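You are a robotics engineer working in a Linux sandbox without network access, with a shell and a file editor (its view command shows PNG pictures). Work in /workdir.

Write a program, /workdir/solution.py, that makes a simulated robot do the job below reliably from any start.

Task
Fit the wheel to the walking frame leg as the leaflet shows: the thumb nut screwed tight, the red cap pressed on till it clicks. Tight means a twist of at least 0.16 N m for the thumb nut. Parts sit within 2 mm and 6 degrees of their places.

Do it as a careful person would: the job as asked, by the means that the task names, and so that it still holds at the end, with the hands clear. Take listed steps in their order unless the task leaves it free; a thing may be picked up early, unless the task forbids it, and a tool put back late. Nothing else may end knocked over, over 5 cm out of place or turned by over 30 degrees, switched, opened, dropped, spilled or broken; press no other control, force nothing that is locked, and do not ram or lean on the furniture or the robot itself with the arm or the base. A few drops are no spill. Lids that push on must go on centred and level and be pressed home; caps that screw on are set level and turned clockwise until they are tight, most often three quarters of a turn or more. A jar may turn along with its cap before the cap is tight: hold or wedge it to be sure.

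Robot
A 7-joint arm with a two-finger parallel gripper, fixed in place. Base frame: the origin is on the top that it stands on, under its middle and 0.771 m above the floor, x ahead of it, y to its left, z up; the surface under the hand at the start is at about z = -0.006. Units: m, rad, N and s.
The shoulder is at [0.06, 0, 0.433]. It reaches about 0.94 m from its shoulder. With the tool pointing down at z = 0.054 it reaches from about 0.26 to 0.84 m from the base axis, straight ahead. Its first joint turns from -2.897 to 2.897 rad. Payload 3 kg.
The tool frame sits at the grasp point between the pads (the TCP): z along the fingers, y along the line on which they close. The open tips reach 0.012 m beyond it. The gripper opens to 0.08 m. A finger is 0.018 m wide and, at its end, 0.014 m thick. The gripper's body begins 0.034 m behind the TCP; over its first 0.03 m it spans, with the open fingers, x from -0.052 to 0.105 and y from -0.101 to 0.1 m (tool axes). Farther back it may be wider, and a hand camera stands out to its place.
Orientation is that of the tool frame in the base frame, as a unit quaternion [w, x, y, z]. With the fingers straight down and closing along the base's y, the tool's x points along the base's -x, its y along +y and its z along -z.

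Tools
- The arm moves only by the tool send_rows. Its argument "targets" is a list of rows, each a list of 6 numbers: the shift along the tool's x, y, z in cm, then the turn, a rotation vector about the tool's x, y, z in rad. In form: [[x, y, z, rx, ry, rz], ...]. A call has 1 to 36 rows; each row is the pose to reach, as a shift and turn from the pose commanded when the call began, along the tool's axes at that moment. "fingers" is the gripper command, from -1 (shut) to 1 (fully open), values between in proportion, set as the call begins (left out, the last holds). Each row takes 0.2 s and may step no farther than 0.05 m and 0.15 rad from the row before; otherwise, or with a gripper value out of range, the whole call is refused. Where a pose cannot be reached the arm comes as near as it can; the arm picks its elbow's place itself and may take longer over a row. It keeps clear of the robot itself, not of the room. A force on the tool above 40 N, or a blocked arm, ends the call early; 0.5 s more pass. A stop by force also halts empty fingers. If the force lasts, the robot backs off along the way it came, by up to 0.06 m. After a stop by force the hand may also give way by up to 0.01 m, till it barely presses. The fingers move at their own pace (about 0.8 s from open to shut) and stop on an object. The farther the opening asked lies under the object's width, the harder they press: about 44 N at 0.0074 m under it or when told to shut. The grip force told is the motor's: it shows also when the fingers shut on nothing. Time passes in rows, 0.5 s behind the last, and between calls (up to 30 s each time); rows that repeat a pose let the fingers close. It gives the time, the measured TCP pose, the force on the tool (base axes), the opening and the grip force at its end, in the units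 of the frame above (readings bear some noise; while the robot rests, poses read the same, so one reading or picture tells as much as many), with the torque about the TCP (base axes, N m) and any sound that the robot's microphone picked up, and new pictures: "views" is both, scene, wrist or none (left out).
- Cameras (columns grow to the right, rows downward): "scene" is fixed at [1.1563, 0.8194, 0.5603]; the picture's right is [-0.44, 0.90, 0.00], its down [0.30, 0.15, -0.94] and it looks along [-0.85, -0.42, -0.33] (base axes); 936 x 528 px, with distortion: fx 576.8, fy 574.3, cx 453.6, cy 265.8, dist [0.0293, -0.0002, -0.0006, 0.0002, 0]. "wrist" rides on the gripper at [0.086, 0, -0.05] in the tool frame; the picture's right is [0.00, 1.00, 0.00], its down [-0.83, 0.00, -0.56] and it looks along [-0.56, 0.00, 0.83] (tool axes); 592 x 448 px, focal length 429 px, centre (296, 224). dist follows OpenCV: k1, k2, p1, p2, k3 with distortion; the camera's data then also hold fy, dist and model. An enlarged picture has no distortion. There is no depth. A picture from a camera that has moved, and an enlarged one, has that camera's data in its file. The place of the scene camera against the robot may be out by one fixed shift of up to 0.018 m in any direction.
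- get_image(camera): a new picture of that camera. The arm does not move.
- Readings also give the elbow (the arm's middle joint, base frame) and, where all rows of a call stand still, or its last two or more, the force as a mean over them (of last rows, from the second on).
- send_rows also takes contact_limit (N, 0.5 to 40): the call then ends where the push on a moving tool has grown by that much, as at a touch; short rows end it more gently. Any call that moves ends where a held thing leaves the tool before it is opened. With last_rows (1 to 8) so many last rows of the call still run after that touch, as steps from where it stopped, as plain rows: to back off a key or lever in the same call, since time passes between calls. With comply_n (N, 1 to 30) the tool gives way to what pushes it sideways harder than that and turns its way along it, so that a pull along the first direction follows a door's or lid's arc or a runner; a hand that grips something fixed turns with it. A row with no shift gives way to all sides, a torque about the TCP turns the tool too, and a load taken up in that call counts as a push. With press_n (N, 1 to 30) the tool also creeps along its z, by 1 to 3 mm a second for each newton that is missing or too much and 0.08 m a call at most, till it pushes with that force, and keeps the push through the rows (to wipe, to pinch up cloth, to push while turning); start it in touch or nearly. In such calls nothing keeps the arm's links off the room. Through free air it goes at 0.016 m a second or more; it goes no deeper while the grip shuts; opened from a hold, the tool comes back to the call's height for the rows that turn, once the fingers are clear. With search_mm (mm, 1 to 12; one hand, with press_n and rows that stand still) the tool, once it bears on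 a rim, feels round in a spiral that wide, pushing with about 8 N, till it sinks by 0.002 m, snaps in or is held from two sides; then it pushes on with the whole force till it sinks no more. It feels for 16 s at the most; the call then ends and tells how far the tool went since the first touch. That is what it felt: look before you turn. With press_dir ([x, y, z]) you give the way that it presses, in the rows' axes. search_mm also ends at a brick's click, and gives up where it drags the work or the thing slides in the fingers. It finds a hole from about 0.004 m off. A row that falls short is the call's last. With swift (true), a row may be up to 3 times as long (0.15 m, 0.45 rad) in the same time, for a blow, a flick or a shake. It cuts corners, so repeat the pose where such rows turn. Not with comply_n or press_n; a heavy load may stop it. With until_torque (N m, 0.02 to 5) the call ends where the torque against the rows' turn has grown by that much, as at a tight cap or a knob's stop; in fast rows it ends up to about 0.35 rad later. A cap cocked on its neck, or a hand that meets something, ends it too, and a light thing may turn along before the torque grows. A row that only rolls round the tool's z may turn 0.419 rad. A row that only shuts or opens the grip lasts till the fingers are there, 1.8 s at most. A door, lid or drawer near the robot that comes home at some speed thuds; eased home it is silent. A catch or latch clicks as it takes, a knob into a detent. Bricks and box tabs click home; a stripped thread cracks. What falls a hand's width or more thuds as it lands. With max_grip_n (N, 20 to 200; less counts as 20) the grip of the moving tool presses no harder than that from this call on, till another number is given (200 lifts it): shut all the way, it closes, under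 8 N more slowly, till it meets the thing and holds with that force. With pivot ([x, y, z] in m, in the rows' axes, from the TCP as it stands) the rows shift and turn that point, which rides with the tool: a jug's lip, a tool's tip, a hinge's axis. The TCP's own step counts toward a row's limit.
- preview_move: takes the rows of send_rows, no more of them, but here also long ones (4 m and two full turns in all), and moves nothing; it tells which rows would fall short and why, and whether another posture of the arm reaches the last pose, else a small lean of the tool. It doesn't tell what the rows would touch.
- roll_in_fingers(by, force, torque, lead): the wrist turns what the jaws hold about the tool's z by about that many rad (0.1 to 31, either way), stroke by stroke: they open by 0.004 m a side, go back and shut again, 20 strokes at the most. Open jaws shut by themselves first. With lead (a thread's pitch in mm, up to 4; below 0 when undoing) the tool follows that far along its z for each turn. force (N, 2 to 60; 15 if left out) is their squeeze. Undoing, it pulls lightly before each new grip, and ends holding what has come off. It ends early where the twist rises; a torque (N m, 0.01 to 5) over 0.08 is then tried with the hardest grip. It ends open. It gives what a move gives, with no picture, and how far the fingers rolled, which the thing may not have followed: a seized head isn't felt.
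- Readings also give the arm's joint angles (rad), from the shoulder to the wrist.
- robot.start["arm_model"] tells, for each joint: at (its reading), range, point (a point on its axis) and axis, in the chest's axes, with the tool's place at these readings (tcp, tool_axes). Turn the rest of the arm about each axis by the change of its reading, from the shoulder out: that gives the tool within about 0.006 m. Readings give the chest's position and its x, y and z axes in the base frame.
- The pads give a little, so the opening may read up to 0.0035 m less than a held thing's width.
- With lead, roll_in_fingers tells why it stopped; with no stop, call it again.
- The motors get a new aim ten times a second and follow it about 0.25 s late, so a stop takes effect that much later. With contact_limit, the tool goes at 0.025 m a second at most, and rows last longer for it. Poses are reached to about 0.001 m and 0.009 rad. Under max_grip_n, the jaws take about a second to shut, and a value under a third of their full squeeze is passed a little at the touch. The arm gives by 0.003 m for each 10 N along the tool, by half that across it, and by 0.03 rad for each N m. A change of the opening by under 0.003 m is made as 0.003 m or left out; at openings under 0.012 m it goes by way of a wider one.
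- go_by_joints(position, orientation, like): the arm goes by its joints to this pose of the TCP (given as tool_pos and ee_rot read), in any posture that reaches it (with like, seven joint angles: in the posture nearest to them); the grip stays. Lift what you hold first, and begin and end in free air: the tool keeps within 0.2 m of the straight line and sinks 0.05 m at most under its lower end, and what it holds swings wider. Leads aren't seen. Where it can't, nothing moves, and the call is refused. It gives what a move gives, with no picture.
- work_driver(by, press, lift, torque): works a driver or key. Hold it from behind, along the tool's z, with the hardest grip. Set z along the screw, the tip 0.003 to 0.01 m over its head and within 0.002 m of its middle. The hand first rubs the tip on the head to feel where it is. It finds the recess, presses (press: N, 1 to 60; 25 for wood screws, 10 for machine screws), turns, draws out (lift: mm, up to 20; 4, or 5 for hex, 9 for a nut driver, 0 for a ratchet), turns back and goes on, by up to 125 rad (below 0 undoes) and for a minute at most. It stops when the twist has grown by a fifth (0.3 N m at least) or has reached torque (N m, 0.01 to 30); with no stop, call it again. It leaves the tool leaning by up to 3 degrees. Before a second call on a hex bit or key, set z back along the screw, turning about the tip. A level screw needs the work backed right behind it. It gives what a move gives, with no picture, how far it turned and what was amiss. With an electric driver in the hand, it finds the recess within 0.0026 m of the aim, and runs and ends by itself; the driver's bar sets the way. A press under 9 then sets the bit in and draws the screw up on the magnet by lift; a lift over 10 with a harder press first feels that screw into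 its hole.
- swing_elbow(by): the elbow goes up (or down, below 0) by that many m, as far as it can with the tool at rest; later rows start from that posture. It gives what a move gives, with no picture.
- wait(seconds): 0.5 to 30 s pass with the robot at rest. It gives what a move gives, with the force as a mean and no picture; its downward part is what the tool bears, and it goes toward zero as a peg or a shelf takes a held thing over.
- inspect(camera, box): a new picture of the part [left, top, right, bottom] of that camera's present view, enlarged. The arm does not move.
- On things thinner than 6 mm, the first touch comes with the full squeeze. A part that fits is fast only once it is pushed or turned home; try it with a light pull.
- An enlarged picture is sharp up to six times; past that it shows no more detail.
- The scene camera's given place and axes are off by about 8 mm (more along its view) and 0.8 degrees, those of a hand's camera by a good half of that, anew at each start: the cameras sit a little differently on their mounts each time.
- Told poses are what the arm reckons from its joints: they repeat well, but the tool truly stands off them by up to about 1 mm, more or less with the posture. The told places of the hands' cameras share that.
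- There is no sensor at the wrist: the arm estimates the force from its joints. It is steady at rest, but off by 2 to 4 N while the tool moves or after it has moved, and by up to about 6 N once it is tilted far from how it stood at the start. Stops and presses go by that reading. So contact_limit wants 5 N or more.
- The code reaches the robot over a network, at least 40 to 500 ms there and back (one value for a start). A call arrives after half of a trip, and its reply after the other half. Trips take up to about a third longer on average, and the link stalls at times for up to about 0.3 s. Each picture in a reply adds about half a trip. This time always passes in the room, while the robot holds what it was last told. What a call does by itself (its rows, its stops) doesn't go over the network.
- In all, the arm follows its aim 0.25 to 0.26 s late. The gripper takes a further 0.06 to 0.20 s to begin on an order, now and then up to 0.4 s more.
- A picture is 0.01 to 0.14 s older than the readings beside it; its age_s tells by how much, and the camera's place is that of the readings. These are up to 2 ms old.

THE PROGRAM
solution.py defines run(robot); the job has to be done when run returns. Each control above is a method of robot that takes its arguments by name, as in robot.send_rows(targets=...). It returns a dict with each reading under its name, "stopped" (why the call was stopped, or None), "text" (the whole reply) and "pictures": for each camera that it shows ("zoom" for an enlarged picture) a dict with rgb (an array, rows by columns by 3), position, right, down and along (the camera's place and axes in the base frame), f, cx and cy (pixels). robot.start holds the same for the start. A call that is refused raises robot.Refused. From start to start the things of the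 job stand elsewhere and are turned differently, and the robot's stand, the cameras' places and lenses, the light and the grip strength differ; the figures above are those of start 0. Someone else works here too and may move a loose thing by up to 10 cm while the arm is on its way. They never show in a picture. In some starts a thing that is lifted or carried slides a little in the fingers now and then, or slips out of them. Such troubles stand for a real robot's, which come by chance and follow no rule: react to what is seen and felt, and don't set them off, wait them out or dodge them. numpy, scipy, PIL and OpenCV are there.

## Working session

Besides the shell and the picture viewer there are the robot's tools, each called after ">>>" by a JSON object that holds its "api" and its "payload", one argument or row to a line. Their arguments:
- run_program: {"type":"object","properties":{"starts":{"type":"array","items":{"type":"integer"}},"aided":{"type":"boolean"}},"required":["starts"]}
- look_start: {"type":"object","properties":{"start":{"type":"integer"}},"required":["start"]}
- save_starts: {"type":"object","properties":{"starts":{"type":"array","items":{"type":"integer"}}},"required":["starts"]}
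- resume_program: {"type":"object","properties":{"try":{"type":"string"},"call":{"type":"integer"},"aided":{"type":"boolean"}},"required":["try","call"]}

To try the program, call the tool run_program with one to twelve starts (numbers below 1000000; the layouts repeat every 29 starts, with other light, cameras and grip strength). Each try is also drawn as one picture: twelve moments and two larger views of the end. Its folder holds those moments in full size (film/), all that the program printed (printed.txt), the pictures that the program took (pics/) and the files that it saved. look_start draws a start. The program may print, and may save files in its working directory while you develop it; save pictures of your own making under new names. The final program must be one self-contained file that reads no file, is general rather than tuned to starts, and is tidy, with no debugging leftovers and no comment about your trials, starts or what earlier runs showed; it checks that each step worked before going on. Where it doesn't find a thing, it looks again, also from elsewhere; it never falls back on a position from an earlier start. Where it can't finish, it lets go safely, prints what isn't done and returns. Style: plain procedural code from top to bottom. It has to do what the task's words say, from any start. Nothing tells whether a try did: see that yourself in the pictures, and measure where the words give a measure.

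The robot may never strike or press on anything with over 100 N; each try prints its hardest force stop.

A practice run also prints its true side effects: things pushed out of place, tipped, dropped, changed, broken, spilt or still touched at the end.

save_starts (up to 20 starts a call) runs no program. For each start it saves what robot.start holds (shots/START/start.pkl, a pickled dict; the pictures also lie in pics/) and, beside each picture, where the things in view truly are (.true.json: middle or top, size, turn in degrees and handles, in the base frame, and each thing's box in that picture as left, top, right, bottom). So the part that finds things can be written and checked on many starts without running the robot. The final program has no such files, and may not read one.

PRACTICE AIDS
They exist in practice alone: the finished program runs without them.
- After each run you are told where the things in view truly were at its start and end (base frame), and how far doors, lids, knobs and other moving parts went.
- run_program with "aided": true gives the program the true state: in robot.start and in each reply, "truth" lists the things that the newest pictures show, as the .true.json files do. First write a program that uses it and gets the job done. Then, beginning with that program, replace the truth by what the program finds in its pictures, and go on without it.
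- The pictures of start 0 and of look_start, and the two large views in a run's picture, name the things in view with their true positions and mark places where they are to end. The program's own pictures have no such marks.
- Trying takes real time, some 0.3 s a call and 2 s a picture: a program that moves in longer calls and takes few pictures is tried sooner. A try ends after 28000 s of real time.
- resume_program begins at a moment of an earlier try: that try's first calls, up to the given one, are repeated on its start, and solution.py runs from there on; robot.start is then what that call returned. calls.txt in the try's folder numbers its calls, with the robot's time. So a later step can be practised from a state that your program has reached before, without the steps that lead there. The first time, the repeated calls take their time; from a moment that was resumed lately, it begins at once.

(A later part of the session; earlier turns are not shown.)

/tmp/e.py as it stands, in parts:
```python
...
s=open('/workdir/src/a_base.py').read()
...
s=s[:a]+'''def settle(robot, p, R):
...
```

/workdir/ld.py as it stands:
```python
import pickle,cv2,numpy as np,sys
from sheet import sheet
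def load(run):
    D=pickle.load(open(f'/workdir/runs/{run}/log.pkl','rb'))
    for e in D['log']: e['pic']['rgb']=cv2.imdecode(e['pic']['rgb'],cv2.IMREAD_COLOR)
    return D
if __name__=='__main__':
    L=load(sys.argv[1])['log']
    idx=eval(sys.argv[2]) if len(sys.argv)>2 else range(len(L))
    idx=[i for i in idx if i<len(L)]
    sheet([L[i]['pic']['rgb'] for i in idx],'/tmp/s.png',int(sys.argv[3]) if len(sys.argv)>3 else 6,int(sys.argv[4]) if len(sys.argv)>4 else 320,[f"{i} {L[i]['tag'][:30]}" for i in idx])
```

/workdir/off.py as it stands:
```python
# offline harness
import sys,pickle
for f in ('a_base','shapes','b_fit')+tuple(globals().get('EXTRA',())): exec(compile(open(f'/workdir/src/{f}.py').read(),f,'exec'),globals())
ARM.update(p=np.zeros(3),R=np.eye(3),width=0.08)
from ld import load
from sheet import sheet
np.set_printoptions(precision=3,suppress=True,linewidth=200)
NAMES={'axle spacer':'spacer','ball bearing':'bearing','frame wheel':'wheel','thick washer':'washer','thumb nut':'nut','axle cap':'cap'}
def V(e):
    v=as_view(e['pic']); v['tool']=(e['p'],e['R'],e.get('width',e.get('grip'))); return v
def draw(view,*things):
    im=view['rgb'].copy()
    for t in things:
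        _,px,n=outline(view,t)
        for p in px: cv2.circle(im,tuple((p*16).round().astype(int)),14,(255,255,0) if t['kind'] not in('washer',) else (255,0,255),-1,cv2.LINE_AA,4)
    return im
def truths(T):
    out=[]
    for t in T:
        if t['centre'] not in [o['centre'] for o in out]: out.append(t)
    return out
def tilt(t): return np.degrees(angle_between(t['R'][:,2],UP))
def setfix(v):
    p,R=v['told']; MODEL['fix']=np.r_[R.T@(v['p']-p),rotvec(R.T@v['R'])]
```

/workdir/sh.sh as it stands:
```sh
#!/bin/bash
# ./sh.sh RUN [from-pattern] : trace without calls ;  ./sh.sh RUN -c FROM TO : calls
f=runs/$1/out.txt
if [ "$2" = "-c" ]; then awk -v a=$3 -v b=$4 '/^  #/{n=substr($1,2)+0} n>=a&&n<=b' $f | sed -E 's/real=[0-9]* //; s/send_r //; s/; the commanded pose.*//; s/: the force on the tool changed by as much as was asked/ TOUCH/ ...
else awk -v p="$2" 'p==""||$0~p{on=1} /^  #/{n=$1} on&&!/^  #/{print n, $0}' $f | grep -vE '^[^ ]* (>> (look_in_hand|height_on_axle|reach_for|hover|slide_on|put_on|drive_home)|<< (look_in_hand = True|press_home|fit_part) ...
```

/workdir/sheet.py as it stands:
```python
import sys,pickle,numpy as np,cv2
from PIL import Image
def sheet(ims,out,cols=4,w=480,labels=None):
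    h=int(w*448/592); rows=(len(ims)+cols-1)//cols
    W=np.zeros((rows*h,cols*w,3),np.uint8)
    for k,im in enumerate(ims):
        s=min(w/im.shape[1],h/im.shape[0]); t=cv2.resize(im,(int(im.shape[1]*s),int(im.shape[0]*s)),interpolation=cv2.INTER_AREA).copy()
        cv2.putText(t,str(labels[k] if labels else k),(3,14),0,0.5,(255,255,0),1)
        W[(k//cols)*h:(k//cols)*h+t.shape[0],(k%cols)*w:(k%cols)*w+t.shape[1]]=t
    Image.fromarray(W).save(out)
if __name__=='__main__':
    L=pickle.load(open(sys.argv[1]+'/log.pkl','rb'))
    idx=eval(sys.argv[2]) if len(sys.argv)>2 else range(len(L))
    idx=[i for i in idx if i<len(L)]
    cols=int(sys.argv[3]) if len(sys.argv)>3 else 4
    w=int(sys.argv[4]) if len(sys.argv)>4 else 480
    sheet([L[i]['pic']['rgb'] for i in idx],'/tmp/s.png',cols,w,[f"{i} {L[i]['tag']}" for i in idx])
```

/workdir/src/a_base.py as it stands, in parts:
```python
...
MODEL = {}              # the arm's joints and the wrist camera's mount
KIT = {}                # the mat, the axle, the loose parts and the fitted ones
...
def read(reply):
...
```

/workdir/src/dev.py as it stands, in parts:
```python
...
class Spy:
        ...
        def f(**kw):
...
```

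```bash
cd /workdir; for r in 0 1 3 4; do echo == $r; grep -E '<< height_on|>> (fit_part|lost|put_down|press_home|screw)|heard|hardest|out of reach|= False' runs/013_start$r/out.txt | sed -E 's/.*(heard[^/]*).*/\1/; s/.*(#[0-9]+ [a-z_]+ [^ ]*).*(stops so far[^/]*).*/\2/' | uniq | awk '!/stops so far/||!s++' | cut -c1-60 | tr '\n' ';' | sed 's/>> fit_part/\n/g; s/<< height_on_axle =/h/g'; echo; done; grep -n -m1 -B6 -A4 'stops so far' runs/013_start4/out.txt | sed -E 's/real=[0-9]* //; s/q \[[^]]*\] //' | cut -c1-330
```

```text
== 0

 spacer -73.7 3;<< slide_on = False;h 0.0006636;
 bearing -63.7 3;h 0.02469;>> press_home bearing -63.7 0.02469;h 0.0003149;
 wheel -49.8 -1.5;>> put_down;h 0.0005819;
 bearing -34 7;h 0.00687;>> press_home bearing -34 0.00687;h 0.0008426;
 washer -29 3;>> put_down;h 0.001833;>> press_home washer -29 0.001833;h 0.001237;>> press_home washer -29 0.001237;h 0.0007813;
 nut -17.7 5;h 0.009781;>> screw_down -17.7 0.009781;h 0.0002721;
 cap -2.1 -2;heard: snap;
== 1
  #20 send_r move<travel<find_axle<measure_kit t=26.6 real=2;  #25 send_r move<travel<find_axle<measure_kit t=39.8 real=3;  #30 send_r move<travel<find_axle<measure_kit t=52.8 real=4;  #35 send_r move<travel<find_axle<measure_kit t=65.6 real=5;  #40 send_r move<travel<find_axle<measure_kit t=80.6 real=6;
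 spacer -73.7 3;h 0.0005854;
 bearing -63.7 3;h 0.03044;>> press_home bearing -63.7 0.03044;h -0.0003814;
 wheel -49.8 -1.5;h -0.0006515;
 bearing -34 7;h 0.007088;>> press_home bearing -34 0.007088;h -7.884e-05;
 washer -29 3;h 0.0007327;
 nut -17.7 5;h 0.007288;>> screw_down -17.7 0.007288;h -0.000251;
 cap -2.1 -2;heard: snap;
== 3

 spacer -73.7 3;>> lost .;<< pick = False;h 0.0008906;
 bearing -63.7 3;>> put_down;h 0.0286;>> press_home bearing -63.7 0.0286;h 0.0004527;
 wheel -49.8 -1.5;>> put_down;h 0.0001797;
 bearing -34 7;<< pick = False;h 0.008049;>> press_home bearing -34 0.008049;h 0.0008823;
 washer -29 3;h 0.001089;
 nut -17.7 5;h 0.00957;>> screw_down -17.7 0.00957;h 0.000115;
 cap -2.1 -2;heard: snap;
== 4
  #19 send_r move<travel<find_axle<measure_kit t=24.6 real=2;  #24 send_r move<travel<find_axle<measure_kit t=37.3 real=3;  #29 send_r move<travel<find_axle<measure_kit t=49.9 real=4;  #34 send_r move<travel<find_axle<measure_kit t=60.8 real=4;  #39 send_r move<travel<find_axle<measure_kit t=73.2 real=5;
 spacer -73.7 3;h -0.001369;
 bearing -63.7 3;h 0.02896;>> press_home bearing -63.7 0.02896;h -0.0001701;
 wheel -49.8 -1.5;h -5.405e-05;
 bearing -34 7;h 0.007621;>> press_home bearing -34 0.007621;stops so far: 1, the hardest at 42 N ;h 0.0003012;
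 washer -29 3;h 0.001277;>> press_home washer -29 0.001277;h 0.001106;>> press_home washer -29 0.001106;h 0.001156;>> press_home washer -29 0.001156;h 0.001044;
 nut -17.7 5;h 0.009515;>> screw_down -17.7 0.009515;h 6.369e-05;
 cap -2.1 -2;heard: snap ;
382-  #224 send_r move<push<press_home<drive_home t=300.9 [0.498, -0.0063, 0.0957] F [-1.6, -0.9, 12.9] Mz -0.02 w 0.0131 {'contact_limit': 27.6} 
383-  #225 send_r move<push<press_home<drive_home t=301.8 [0.4984, -0.0062, 0.0936] F [0.4, -1.3, 15.4] Mz 0.04 w 0.0131 {'contact_limit': 23.2} 
384-  #226 send_r move<push<press_home<drive_home t=302.8 [0.498, -0.0061, 0.0909] F [0.9, 0.2, 15.1] Mz 0.05 w 0.0131 {'contact_limit': 20.7} 
385-  #227 send_r move<push<press_home<drive_home t=304.0 [0.4976, -0.0061, 0.0883] F [-0.6, 1.8, 18.5] Mz 0.03 w 0.0131 {'contact_limit': 21.0} 
386-  #228 send_r move<push<press_home<drive_home t=304.8 [0.4976, -0.0061, 0.0882] F [-4.5, 0.9, 28.2] Mz 0.02 w 0.0131 {'contact_limit': 17.6} 
387-  #229 send_r move<push<press_home<drive_home t=305.6 [0.4977, -0.0061, 0.0882] F [-5.5, 0.8, 31.9] Mz -0.01 w 0.0131 {'contact_limit': 7.9} 
388:  #230 send_r move<push<press_home<drive_home t=306.6 [0.498, -0.006, 0.0883] F [0.4, 0.7, -0.3] Mz -0.01 w 0.0133 {'contact_limit': 6.0} stops so far: 1, the hardest at 42 N / stopped in row 1: the force on the tool passed its limit at 42 N (the readings are from after the stop); the c
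389-  #231 send_r move<press_home<drive_home<fit_part t=307.8 [0.4968, -0.006, 0.1288] F [-0.4, 0.1, 0.6] Mz -0.13 w 0.0133 {} stops so far: 1, the hardest at 42 N
390-<< press_home = None
391->> height_on_axle bearing -34
392-  #232 send_r move<travel<look_at_axle<height_on_axle t=308.8 [0.4975, -0.0063, 0.161] F [-0.1, -0.3, -0.3] Mz -0.12 w 0.0133 {} stops so far: 1, the hardest at 42 N
```

```bash
cd /workdir && awk '/>> slide_on -2.1/,0' runs/013_start1/out.txt | sed -E 's/real=[0-9]* //; s/q \[[^]]*\] //' | cut -c1-250 | head -24;  awk '/>> slide_on -2.1/,0' runs/013_start4/out.txt | sed -E 's/real=[0-9]* //; s/q \[[^]]*\] //' | cut -c1-250 | head -12; grep roll_i runs/013_start*/out.txt | sed -E 's/.*start([0-9]+).*t=([0-9.]*) real=[0-9]* (\[[^]]*\]).*(q \[[^]]*\]).*\}/\1 \2 \3 \4/' | cut -c1-200
```

```text
>> slide_on -2.1 -2
  #310 send_r move<feel<slide_on<put_on_axle t=556.5 [0.5225, 0.0186, 0.11] F [-0.6, -0.8, 0.5] Mz -0.04 w 0.0182 {'contact_limit': 6} stopped in row 5: the force on the tool changed by as much as was asked; the commanded pose now lies on the ro
  #311 send_r move<feel<slide_on<put_on_axle t=557.6 [0.5226, 0.0186, 0.11] F [0.1, -1.0, 1.1] Mz -0.12 w 0.0182 {'contact_limit': 6} stopped in row 1: the force on the tool changed by as much as was asked; the commanded pose now lies on the ro
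  #312 send_r move<push<slide_on<put_on_axle t=558.4 [0.5229, 0.0192, 0.1099] F [-0.4, -1.8, 5.3] Mz -0.09 w 0.0182 {'contact_limit': 33.0} 
  #313 send_r move<push<slide_on<put_on_axle t=559.3 [0.5232, 0.0187, 0.1096] F [-2.7, -2.0, 13.7] Mz -0.06 w 0.0182 {'contact_limit': 28.8} 
  #314 send_r move<push<slide_on<put_on_axle t=560.1 [0.5226, 0.0186, 0.1087] F [-2.0, -3.7, 15.9] Mz -0.04 w 0.0182 {'contact_limit': 20.4} heard: snap
  #315 send_r move<push<slide_on<put_on_axle t=561.0 [0.5227, 0.0188, 0.1087] F [-3.7, -4.9, 20.6] Mz -0.02 w 0.0182 {'contact_limit': 18.2} 
  #316 send_r move<push<slide_on<put_on_axle t=561.9 [0.5232, 0.0187, 0.108] F [-5.2, -4.2, 24.0] Mz -0.04 w 0.0182 {'contact_limit': 13.5} 
  #317 send_r move<push<slide_on<put_on_axle t=562.7 [0.5231, 0.0187, 0.108] F [-2.5, -2.6, 24.0] Mz -0.08 w 0.0182 {'contact_limit': 10.1} 
  #318 send_r move<push<slide_on<put_on_axle t=563.5 [0.5231, 0.019, 0.1079] F [-2.6, -4.5, 26.3] Mz -0.05 w 0.0182 {'contact_limit': 10.1} 
  #319 send_r move<push<slide_on<put_on_axle t=564.4 [0.5232, 0.0189, 0.1078] F [-2.7, -3.2, 28.5] Mz -0.04 w 0.0182 {'contact_limit': 7.8} 
  #320 send_r move<push<slide_on<put_on_axle t=565.2 [0.5232, 0.0191, 0.1077] F [-1.1, -3.4, 31.5] Mz 0.0 w 0.0182 {'contact_limit': 6.0} 
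  #321 send_r move<push<slide_on<put_on_axle t=566.7 [0.5233, 0.0191, 0.1078] F [-0.6, 0.5, 2.5] Mz -0.02 w 0.0182 {} 
<< slide_on = True
  #322 send_r set_jaws<put_on_axle<fit_part t=568.0 [0.5233, 0.0191, 0.1077] F [0.1, 0.6, 0.7] Mz -0.02 w 0.0281 {'fingers': -0.289} 
  #323 send_r move<withdraw<put_on_axle<fit_part t=569.2 [0.5233, 0.0191, 0.1386] F [1.1, -0.2, 0.6] Mz -0.05 w 0.0281 {} 
<< put_on_axle = True
>> drive_home cap -2.1
>> height_on_axle cap -2.1
  #324 send_r move<travel<look_at_axle<height_on_axle t=570.3 [0.5219, 0.015, 0.1741] F [0.7, -0.9, 0.0] Mz -0.11 w 0.0281 {} 
  #325 picture 68 close_picture<look_at_axle<height_on_axle<drive_home
FIT pic 68 fit_axle<look_at_axle<height_on_axle axle sup 0.24 p [0.5198 0.0156 0.1039] tilt 0.0 d [-2.6, -3.4, 0.0] err [-3.4, -4.2, -1.1] truetilt 0 cpu 0.0
  #326 send_r move<travel<look_at_axle<height_on_axle t=572.0 [0.5199, 0.0192, 0.1817] F [0.5, -1.4, -0.7] Mz -0.06 w 0.0281 {} 
  #327 picture 69 close_picture<look_at_axle<height_on_axle<drive_home
>> slide_on -2.1 -2
  #364 send_r move<feel<slide_on<put_on_axle t=627.6 [0.4944, -0.0057, 0.115] F [0.4, 0.4, 0.6] Mz 0.06 w 0.0187 {'contact_limit': 6} stops so far: 1, the hardest at 42 N / stopped in row 5: the force on the tool changed by as much as was asked; the 
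  #365 send_r move<feel<slide_on<put_on_axle t=628.7 [0.4946, -0.0058, 0.1149] F [0.3, -0.7, -0.1] Mz 0.06 w 0.0187 {'contact_limit': 6} stops so far: 1, the hardest at 42 N / stopped in row 1: the force on the tool changed by as much as was asked; t
  #366 send_r move<push<slide_on<put_on_axle t=629.5 [0.4949, -0.0057, 0.1147] F [-1.1, -0.5, 5.6] Mz 0.05 w 0.0185 {'contact_limit': 33.0} stops so far: 1, the hardest at 42 N
  #367 send_r move<push<slide_on<put_on_axle t=630.3 [0.495, -0.0058, 0.1147] F [-2.7, 1.2, 12.8] Mz 0.05 w 0.0185 {'contact_limit': 27.3} stops so far: 1, the hardest at 42 N
  #368 send_r move<push<slide_on<put_on_axle t=631.1 [0.4951, -0.0058, 0.1144] F [-4.0, 1.2, 17.5] Mz 0.05 w 0.0185 {'contact_limit': 20.1} stops so far: 1, the hardest at 42 N
  #369 send_r move<push<slide_on<put_on_axle t=632.1 [0.4945, -0.0058, 0.1133] F [-3.8, 3.9, 21.5] Mz -0.01 w 0.0187 {'contact_limit': 15.4} heard: snap / stops so far: 1, the hardest at 42 N
  #370 send_r move<push<slide_on<put_on_axle t=633.0 [0.4947, -0.006, 0.1133] F [-5.9, 5.1, 24.4] Mz -0.05 w 0.0187 {'contact_limit': 11.4} stops so far: 1, the hardest at 42 N
  #371 send_r move<push<slide_on<put_on_axle t=633.8 [0.4949, -0.0061, 0.1132] F [-7.1, 5.3, 26.8] Mz -0.04 w 0.0187 {'contact_limit': 8.5} stops so far: 1, the hardest at 42 N
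  #372 send_r move<push<slide_on<put_on_axle t=634.6 [0.495, -0.006, 0.1131] F [-6.6, 4.1, 28.9] Mz -0.04 w 0.0187 {'contact_limit': 6.1} stops so far: 1, the hardest at 42 N
  #373 send_r move<push<slide_on<put_on_axle t=635.4 [0.4953, -0.0065, 0.1107] F [-5.7, 5.2, 30.7] Mz 0.04 w 0.0192 {'contact_limit': 6.0} stops so far: 1, the hardest at 42 N
  #374 send_r move<push<slide_on<put_on_axle t=636.6 [0.4954, -0.0064, 0.1107] F [-0.3, 1.1, 0.8] Mz 0.05 w 0.0189 {} stops so far: 1, the hardest at 42 N
0 510.3 [0.2722, 0.4298, 0.1047] q [1.56, 0.56, -0.34, 2.37, 0.64, 0.3, 2.07] fingers rolled: 19.024 / strokes: 7
0 576.0 [0.2718, 0.4296, 0.1014] q [1.56, 0.57, -0.34, 2.37, 0.66, 0.29, 2.06] fingers rolled: 15.708 / strokes: 6
0 625.1 [0.2723, 0.4306, 0.0991] q [1.08, 0.53, 0.02, 2.4, -0.11, 0.22, 0.54] fingers rolled: 8.133 / strokes: 5 / stopped: the twist at the wrist rose to the torque asked for
0 638.8 [0.2728, 0.4308, 0.0989] q [1.09, 0.53, 0.02, 2.4, -0.08, 0.22, 0.61] fingers rolled: 0.035 / strokes: 2 / stopped: the twist at the wrist rose to the torque asked for
1 450.8 [0.5244, 0.0191, 0.0995] q [0.62, 0.59, -0.44, 2.39, 0.85, 0.3, 1.93] fingers rolled: 19.024 / strokes: 7
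1 518.5 [0.5242, 0.0198, 0.0965] q [-0.01, 0.52, 0.03, 2.45, -0.13, 0.16, -0.34] fingers rolled: 12.636 / strokes: 7 / stopped: the twist at the wrist rose to the torque asked for
1 530.4 [0.5245, 0.0196, 0.0964] q [-0.01, 0.52, 0.03, 2.45, -0.11, 0.17, -0.32] fingers rolled: 0.017 / strokes: 2 / stopped: the twist at the wrist rose to the torque asked for
3 566.7 [0.224, 0.4603, 0.102] q [1.62, 0.57, -0.3, 2.35, 0.61, 0.29, 2.09] fingers rolled: 19.024 / strokes: 7
3 630.5 [0.2235, 0.4587, 0.0995] q [1.67, 0.59, -0.35, 2.33, 0.65, 0.32, 2.09] fingers rolled: 15.708 / strokes: 6
3 676.2 [0.2235, 0.4599, 0.0977] q [1.01, 0.56, 0.16, 2.36, -0.35, 0.25, -0.18] fingers rolled: 6.336 / strokes: 5 / stopped: the twist at the wrist rose to the torque asked for
3 688.9 [0.2237, 0.4599, 0.0975] q [1.03, 0.55, 0.14, 2.36, -0.32, 0.24, -0.09] fingers rolled: 0.017 / strokes: 2 / stopped: the twist at the wrist rose to the torque asked for
4 492.5 [0.4977, -0.006, 0.1046] q [0.6, 0.54, -0.45, 2.47, 0.89, 0.3, 1.88] stops so far: 1, the hardest at 42 N / fingers rolled: 19.024 / strokes: 7
4 555.4 [0.4967, -0.0048, 0.1018] q [0.57, 0.54, -0.42, 2.47, 0.9, 0.26, 1.9] stops so far: 1, the hardest at 42 N / fingers rolled: 15.708 / strokes: 6
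4 591.2 [0.495, -0.0055, 0.0997] q [-0.04, 0.47, 0.02, 2.54, -0.1, 0.14, -0.36] stops so far: 1, the hardest at 42 N / fingers rolled: 4.102 / strokes: 4 / stopped: the twist at the wrist rose to the 
4 603.6 [0.495, -0.0057, 0.0993] q [-0.04, 0.47, 0.01, 2.54, -0.08, 0.14, -0.33] stops so far: 1, the hardest at 42 N / fingers rolled: 0.017 / strokes: 2 / stopped: the twist at the wrist rose to the
```

```bash
cd /workdir && ./sh.sh 013_start1 -c 17 21 q | cut -c1-300; ./sh.sh 013_start3 'fit_part spacer' | head -14; ./sh.sh 013_start3 'fit_part bearing -34' | head -12; ./sh.sh 013_start0 'fit_part spacer' | head -22;  ./sh.sh 013_start0 'fit_part washer' | head -18
```

```text
  #17 picture 9 close_picture<scan<survey<measure_kit
FIT pic 9 fit_lying<scan<survey wheel sup 0.89 p [ 0.7766 -0.0041  0.0195] tilt 0.3 d [10.3, 0.7, 2.8] err [-5.4, -1.1, 6.5] truetilt 0 cpu 0.5
>> search
<< search = None
<< survey = .
>> find_axle .
  #18 go_by_ sweep<travel<find_axle<measure_kit t=21.0 [0.4155, 0.0539, 0.1822] F [1.1, 1.0, -0.6] Mz -0.08 q [0.08, 0.06, 0.07, 2.84, -0.01, 0.24, -0.66] w 0.0802 {} 
  #19 move<sweep<travel<find_axle t=21.8 [0.4127, 0.0731, 0.1825] F [0.3, 0.0, 0.1] Mz -0.03 q [0.11, 0.06, 0.09, 2.84, -0.02, 0.24, -0.6] w 0.0802 {} 
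  #20 move<travel<find_axle<measure_kit t=26.6 [0.3059, 0.0509, 0.1814] F [0.2, 0.3, 0.0] Mz -0.05 q [2.3, 0.96, -1.5, 3.03, 1.57, 0.96, -1.52] w 0.0802 {} out of reach, approached as far as the arm can: row 5 (row 5: joint 4 at its end (1 is at the 
  #21 move<travel<find_axle<measure_kit t=28.2 [0.4131, 0.0726, 0.1813] F [-0.6, -0.3, 0.1] Mz -0.04 q [1.9, 1.01, -1.4, 2.71, 1.46, 1.0, -1.54] w 0.0802 {} 
#51 >> fit_part spacer -73.7 3
#51 >> pick <spacer [0.2937 0.3407 0.    ]> .
#54 FIT pic 23 fit_lying<reach_for<pick spacer sup 0.17 p [0.2866 0.3343 0.0012] tilt 43.4 d [-7.2, -6.4, 1.2] err [-24.4, -58.7, -0.8] truetilt 0
#54 >> lost .
#55 >> search .
#61 FIT pic 25 fit_lying<scan<search spacer sup 0.80 p [0.3107 0.3931 0.0011] tilt 0.1 d [2.2, -0.1, -0.2] err [-0.3, 0.1, -0.9] truetilt 0
#61 << search = None
#61 << lost = None
#61 << reach_for = <spacer [0.2937 0.3407 0.    ]> None
#61 << pick = False
#61 >> pick <spacer [0.3107 0.3931 0.0011]> .
#67 FIT pic 26 fit_lying<reach_for<pick spacer sup 0.88 p [0.3117 0.3926 0.0015] tilt 0.2 d [1.0, -0.4, 0.4] err [0.7, -0.4, -0.5] truetilt 0
#68 << reach_for = <spacer [0.3117 0.3926 0.0015]> <plan cost 0.24 p [0.312  0.3927 0.0112] yaw -176 lean -8>
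#73 FIT pic 27 look_in_hand<pick spacer sup 0.81 p [0.3054 0.3919 0.0505] tilt 0.3 d [0.1, -0.7, 0.4] err [0.4, -0.1, -0.5] truetilt 0
#222 >> fit_part bearing -34 7
#222 >> pick <bearing [ 0.2269  0.202  -0.0028]> .
#227 FIT pic 56 fit_lying<reach_for<pick bearing sup 0.86 p [ 0.2278  0.2014 -0.0036] tilt 0.3 d [0.9, -0.5, -0.8] err [-0.2, 0.4, 0.4] truetilt 0
#233 FIT pic 57 fit_lying<reach_for<pick bearing sup 0.84 p [ 0.2279  0.2015 -0.0037] tilt 0.2 d [0.1, 0.1, -0.1] err [-0.1, 0.5, 0.3] truetilt 0
#239 FIT pic 58 fit_lying<reach_for<pick bearing sup 0.86 p [ 0.2278  0.2014 -0.0037] tilt 0.2 d [-0.1, -0.1, -0.1] err [-0.2, 0.4, 0.3] truetilt 0
#245 FIT pic 59 fit_lying<reach_for<pick bearing sup 0.84 p [ 0.228   0.2013 -0.0033] tilt 0.2 d [0.2, -0.1, 0.4] err [-0.0, 0.3, 0.7] truetilt 0
#245 << reach_for = <bearing [ 0.228   0.2013 -0.0033]> None
#245 << pick = False
#245 >> pick <bearing [ 0.228   0.2013 -0.0033]> .
#248 FIT pic 60 fit_lying<reach_for<pick bearing sup 0.78 p [ 0.2276  0.2014 -0.0038] tilt 0.3 d [-0.3, 0.1, -0.5] err [-0.4, 0.4, 0.2] truetilt 0
#254 FIT pic 61 fit_lying<reach_for<pick bearing sup 0.85 p [ 0.228   0.2012 -0.0036] tilt 0.3 d [0.3, -0.2, 0.3] err [-0.0, 0.2, 0.4] truetilt 0
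#260 FIT pic 62 fit_lying<reach_for<pick bearing sup 0.83 p [ 0.2277  0.2015 -0.0039] tilt 0.3 d [-0.3, 0.3, -0.3] err [-0.3, 0.5, 0.1] truetilt 0
#45 >> fit_part spacer -73.7 3
#45 >> pick <spacer [ 0.3291  0.275  -0.0016]> .
#50 FIT pic 19 fit_lying<reach_for<pick spacer sup 0.81 p [0.3291 0.2762 0.0022] tilt 18.8 d [0.1, 1.2, 3.8] err [1.1, 0.2, 0.2] truetilt 19
#51 << reach_for = <spacer [0.3291 0.2762 0.0022]> <plan cost 0.57 p [0.3311 0.2743 0.0123] yaw 155 lean -8>
#56 FIT pic 20 look_in_hand<pick spacer sup 0.84 p [0.3214 0.2757 0.0525] tilt 19.0 d [-1.6, 0.7, 0.9] err [-0.6, 0.7, 1.5] truetilt 19
#56    held [ 5.1157 -0.3202  8.0405] axis [-0.4427 -0.0016 -0.8966]
#56 << pick = True
#60 FIT pic 21 fit_axle<look_at_axle<hover axle sup 0.70 p [0.2717 0.4311 0.105 ] tilt 0.2 d [-0.2, 0.1, 0.0] err [0.2, 0.5, 0.0] truetilt 0
#62 FIT pic 22 look_in_hand<hover spacer sup 0.71 p [0.2713 0.4315 0.1166] tilt 1.3 d [-0.8, 0.6, 0.2] err [-1.7, -0.5, 0.6] truetilt 0
#62    held [5.305  0.6657 7.69  ] axis [-0.4347 -0.0234 -0.9003]
#63 << hover = True
#66 << slide_on = False
#69 FIT pic 23 fit_axle<look_at_axle<hover axle sup 0.76 p [0.2722 0.4311 0.105 ] tilt 0.1 d [0.6, -0.0, -0.0] err [0.7, -0.6, 0.0] truetilt 0
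#71 FIT pic 24 look_in_hand<hover spacer sup 0.73 p [0.272  0.4309 0.1158] tilt 0.1 d [0.3, 0.4, -0.2] err [-1.0, -1.1, 0.8] truetilt 1
#71    held [4.981  0.4536 8.0295] axis [-0.4349 -0.0171 -0.9003]
#71 << hover = True
#74 << slide_on = False
#77 FIT pic 25 fit_axle<look_at_axle<hover axle sup 0.71 p [0.2724 0.4308 0.1051] tilt 0.0 d [0.2, -0.3, 0.0] err [0.9, -0.8, 0.1] truetilt 0
#79 FIT pic 26 look_in_hand<hover spacer sup 0.80 p [0.2724 0.4309 0.1147] tilt 2.1 d [0.7, -0.3, -0.8] err [1.4, -1.1, 0.7] truetilt 2
#79    held [5.9594 0.2403 8.4423] axis [-0.4657 -0.0036 -0.8849]
#80 << hover = True
#82 << slide_on = True
#241 >> fit_part washer -29 3
#241 >> pick <washer [0.4088 0.4416 0.0082]> .
#246 FIT pic 56 fit_lying<reach_for<pick washer sup 0.82 p [0.4085 0.4412 0.0078] tilt 0.2 d [-0.4, -0.4, -0.4] err [0.5, 0.2, 0.8] truetilt 0
#247 << reach_for = <washer [0.4085 0.4412 0.0078]> <plan cost 0.89 p [0.4085 0.4412 0.0166] yaw 6 lean -0>
#252 FIT pic 57 look_in_hand<pick washer sup 0.79 p [0.4085 0.4409 0.0558] tilt 0.2 d [0.1, -0.5, 0.1] err [0.5, -0.1, 0.8] truetilt 0
#252    held [-0.2616  0.1459  9.5895] axis [-0.001   0.0006 -1.    ]
#252 << pick = True
#252 >> put_down
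#254 FIT pic 58 look_in_hand<put_down washer sup 0.77 p [0.4196 0.4528 0.0399] tilt 0.1 d [-0.1, -0.3, 0.0] err [0.6, -0.2, -0.1] truetilt 0
#254    held [-0.3932  0.4038  9.5743] axis [-0.0044 -0.0002 -1.    ]
#258 << put_down = None
#258 >> pick <washer [0.4199 0.4532 0.0001]> .
#261 FIT pic 59 fit_lying<reach_for<pick washer sup 0.81 p [ 0.4217  0.4549 -0.0002] tilt 0.7 d [1.8, 1.6, -0.4] err [-0.3, -0.1, -0.2] truetilt 0
#262 << reach_for = <washer [ 0.4217  0.4549 -0.0002]> <plan cost 2.26 p [0.4218 0.4549 0.0108] yaw 12 lean -1>
#267 FIT pic 60 look_in_hand<pick washer sup 0.80 p [0.4209 0.4551 0.0486] tilt 0.1 d [1.4, -0.8, 0.3] err [-0.1, 0.1, 0.6] truetilt 0
#267    held [ 0.3826 -0.0444 11.5673] axis [-0.0104  0.0008 -0.9999]
#267 << pick = True
#269 FIT pic 61 fit_axle<look_at_axle<hover axle sup 0.81 p [0.2709 0.431  0.1051] tilt 0.1 d [0.0, 0.0, 0.0] err [0.4, 0.4, 0.1] truetilt 0
```

```bash
cd /workdir && ./sh.sh 013_start0 -c 61 83 | grep '#' | cut -c1-200; cat > ov.py <<'E'
# python3 ov.py RUN "idx" cols w : pictures with fitted outlines -> /tmp/s.png
EXTRA=('c_spot','d_plan','e_look')
exec(open('/workdir/off.py').read())
D=load(sys.argv[1]); L=D['log']; MODEL.update(D['model']); KIT.update(D['kit']); KIT['calibrated']=False
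idx=[i for i in eval(sys.argv[2]) if i<len(L)]; ims=[]
for i in idx:
    e=L[i]; MODEL['fix']=e['fix']; v=V(e)
    if e['fits']: KIT['scale']=e['fits'][-1]['scale']
    if len(sys.argv)>5: v['rgb']=(255*(v['rgb']/255.)**0.55).astype(np.uint8)
    ims.append(draw(v,*[f['fit'] for f in e['fits'][-1:]]))
sheet(ims,'/tmp/s.png',int(sys.argv[3]),int(sys.argv[4]),[f"{i} {L[i]['tag'][:22]} "+(f"{L[i]['fits'][-1]['fit']['support']:.2f}" if L[i]['fits'] else '') for i in idx])
E
python3 ov.py 013_start0 "[19,20,21,22,24,26]" 3 560 g
```

```text
  #61 move<hover<put_on_axle<fit_part t=78.8 [0.2728, 0.4318, 0.1258] F [-0.5, -1.5, -1.0] Mz 0.13 w 0.0178 {} 
  #62 picture 22 close_picture<look_in_hand<hover<put_on_axle
  #63 move<settle<hover<put_on_axle t=80.3 [0.2732, 0.4311, 0.1247] F [0.6, -1.7, 0.1] Mz 0.18 w 0.0178 {} 
  #64 move<feel<slide_on<put_on_axle t=81.7 [0.2728, 0.4315, 0.1193] F [-0.8, -0.1, -0.3] Mz 0.02 w 0.0178 {'lim': 6} stopped in row 3 TOUCH
  #65 move<feel<slide_on<put_on_axle t=82.8 [0.2729, 0.4316, 0.1189] F [-1.2, -0.5, -1.5] Mz -0.01 w 0.0178 {'lim': 6} stopped in row 2 TOUCH
  #66 move<slide_on<put_on_axle<fit_part t=84.1 [0.2733, 0.4311, 0.1289] F [0.7, -0.7, -0.8] Mz 0.19 w 0.0178 {} 
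  #67 move<travel<look_at_axle<hover t=85.3 [0.2729, 0.4309, 0.1635] F [-0.6, -0.1, -1.3] Mz 0.17 w 0.0178 {} 
  #68 go_by_ sweep<travel<look_at_axle<hover t=88.3 [0.2625, 0.4117, 0.1668] F [-1.5, -0.7, -1.2] Mz -0.04 w 0.0175 {} 
  #69 picture 23 close_picture<look_at_axle<hover<put_on_axle
  #70 move<hover<put_on_axle<fit_part t=90.3 [0.2725, 0.4318, 0.1252] F [-0.5, -0.9, -1.0] Mz 0.03 w 0.0175 {} 
  #71 picture 24 close_picture<look_in_hand<hover<put_on_axle
  #72 move<feel<slide_on<put_on_axle t=92.2 [0.2728, 0.4319, 0.1193] F [-0.9, -2.0, -1.6] Mz 0.07 w 0.0175 {'lim': 6} stopped in row 3 TOUCH
  #73 move<feel<slide_on<put_on_axle t=93.3 [0.273, 0.4322, 0.1196] F [-2.4, -2.2, 5.3] Mz 0.02 w 0.0175 {'lim': 6} stopped in row 2 TOUCH
  #74 move<slide_on<put_on_axle<fit_part t=94.7 [0.2727, 0.4321, 0.1296] F [-0.4, 0.2, -1.0] Mz -0.01 w 0.0175 {} 
  #75 move<travel<look_at_axle<hover t=95.8 [0.2721, 0.4319, 0.1631] F [-1.7, -0.9, -0.7] Mz -0.06 w 0.0175 {} 
  #76 go_by_ sweep<travel<look_at_axle<hover t=98.8 [0.2855, 0.4136, 0.1672] F [-1.4, -2.5, 0.2] Mz -0.23 w 0.0175 {} 
  #77 picture 25 close_picture<look_at_axle<hover<put_on_axle
  #78 move<hover<put_on_axle<fit_part t=100.9 [0.2711, 0.432, 0.1249] F [-0.5, -1.4, -1.1] Mz -0.02 w 0.0175 {} 
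  #79 picture 26 close_picture<look_in_hand<hover<put_on_axle
  #80 move<settle<hover<put_on_axle t=102.5 [0.2714, 0.4317, 0.1257] F [-1.3, 0.0, -1.4] Mz 0.03 w 0.0175 {} 
  #81 move<feel<slide_on<put_on_axle t=104.0 [0.2717, 0.4319, 0.1203] F [-1.0, -0.5, -0.5] Mz -0.08 w 0.0175 {'lim': 6} stopped in row 4 TOUCH
  #82 move<feel<slide_on<put_on_axle t=107.1 [0.272, 0.4313, 0.0731] F [1.3, -1.9, -0.2] Mz 0.06 w 0.0175 {'lim': 6} 
  #83 set_jaws<put_on_axle<fit_part t=108.4 [0.2719, 0.4313, 0.073] F [1.0, -0.9, 0.0] Mz 0.07 w 0.0276 {'fingers': -0.299} 
```

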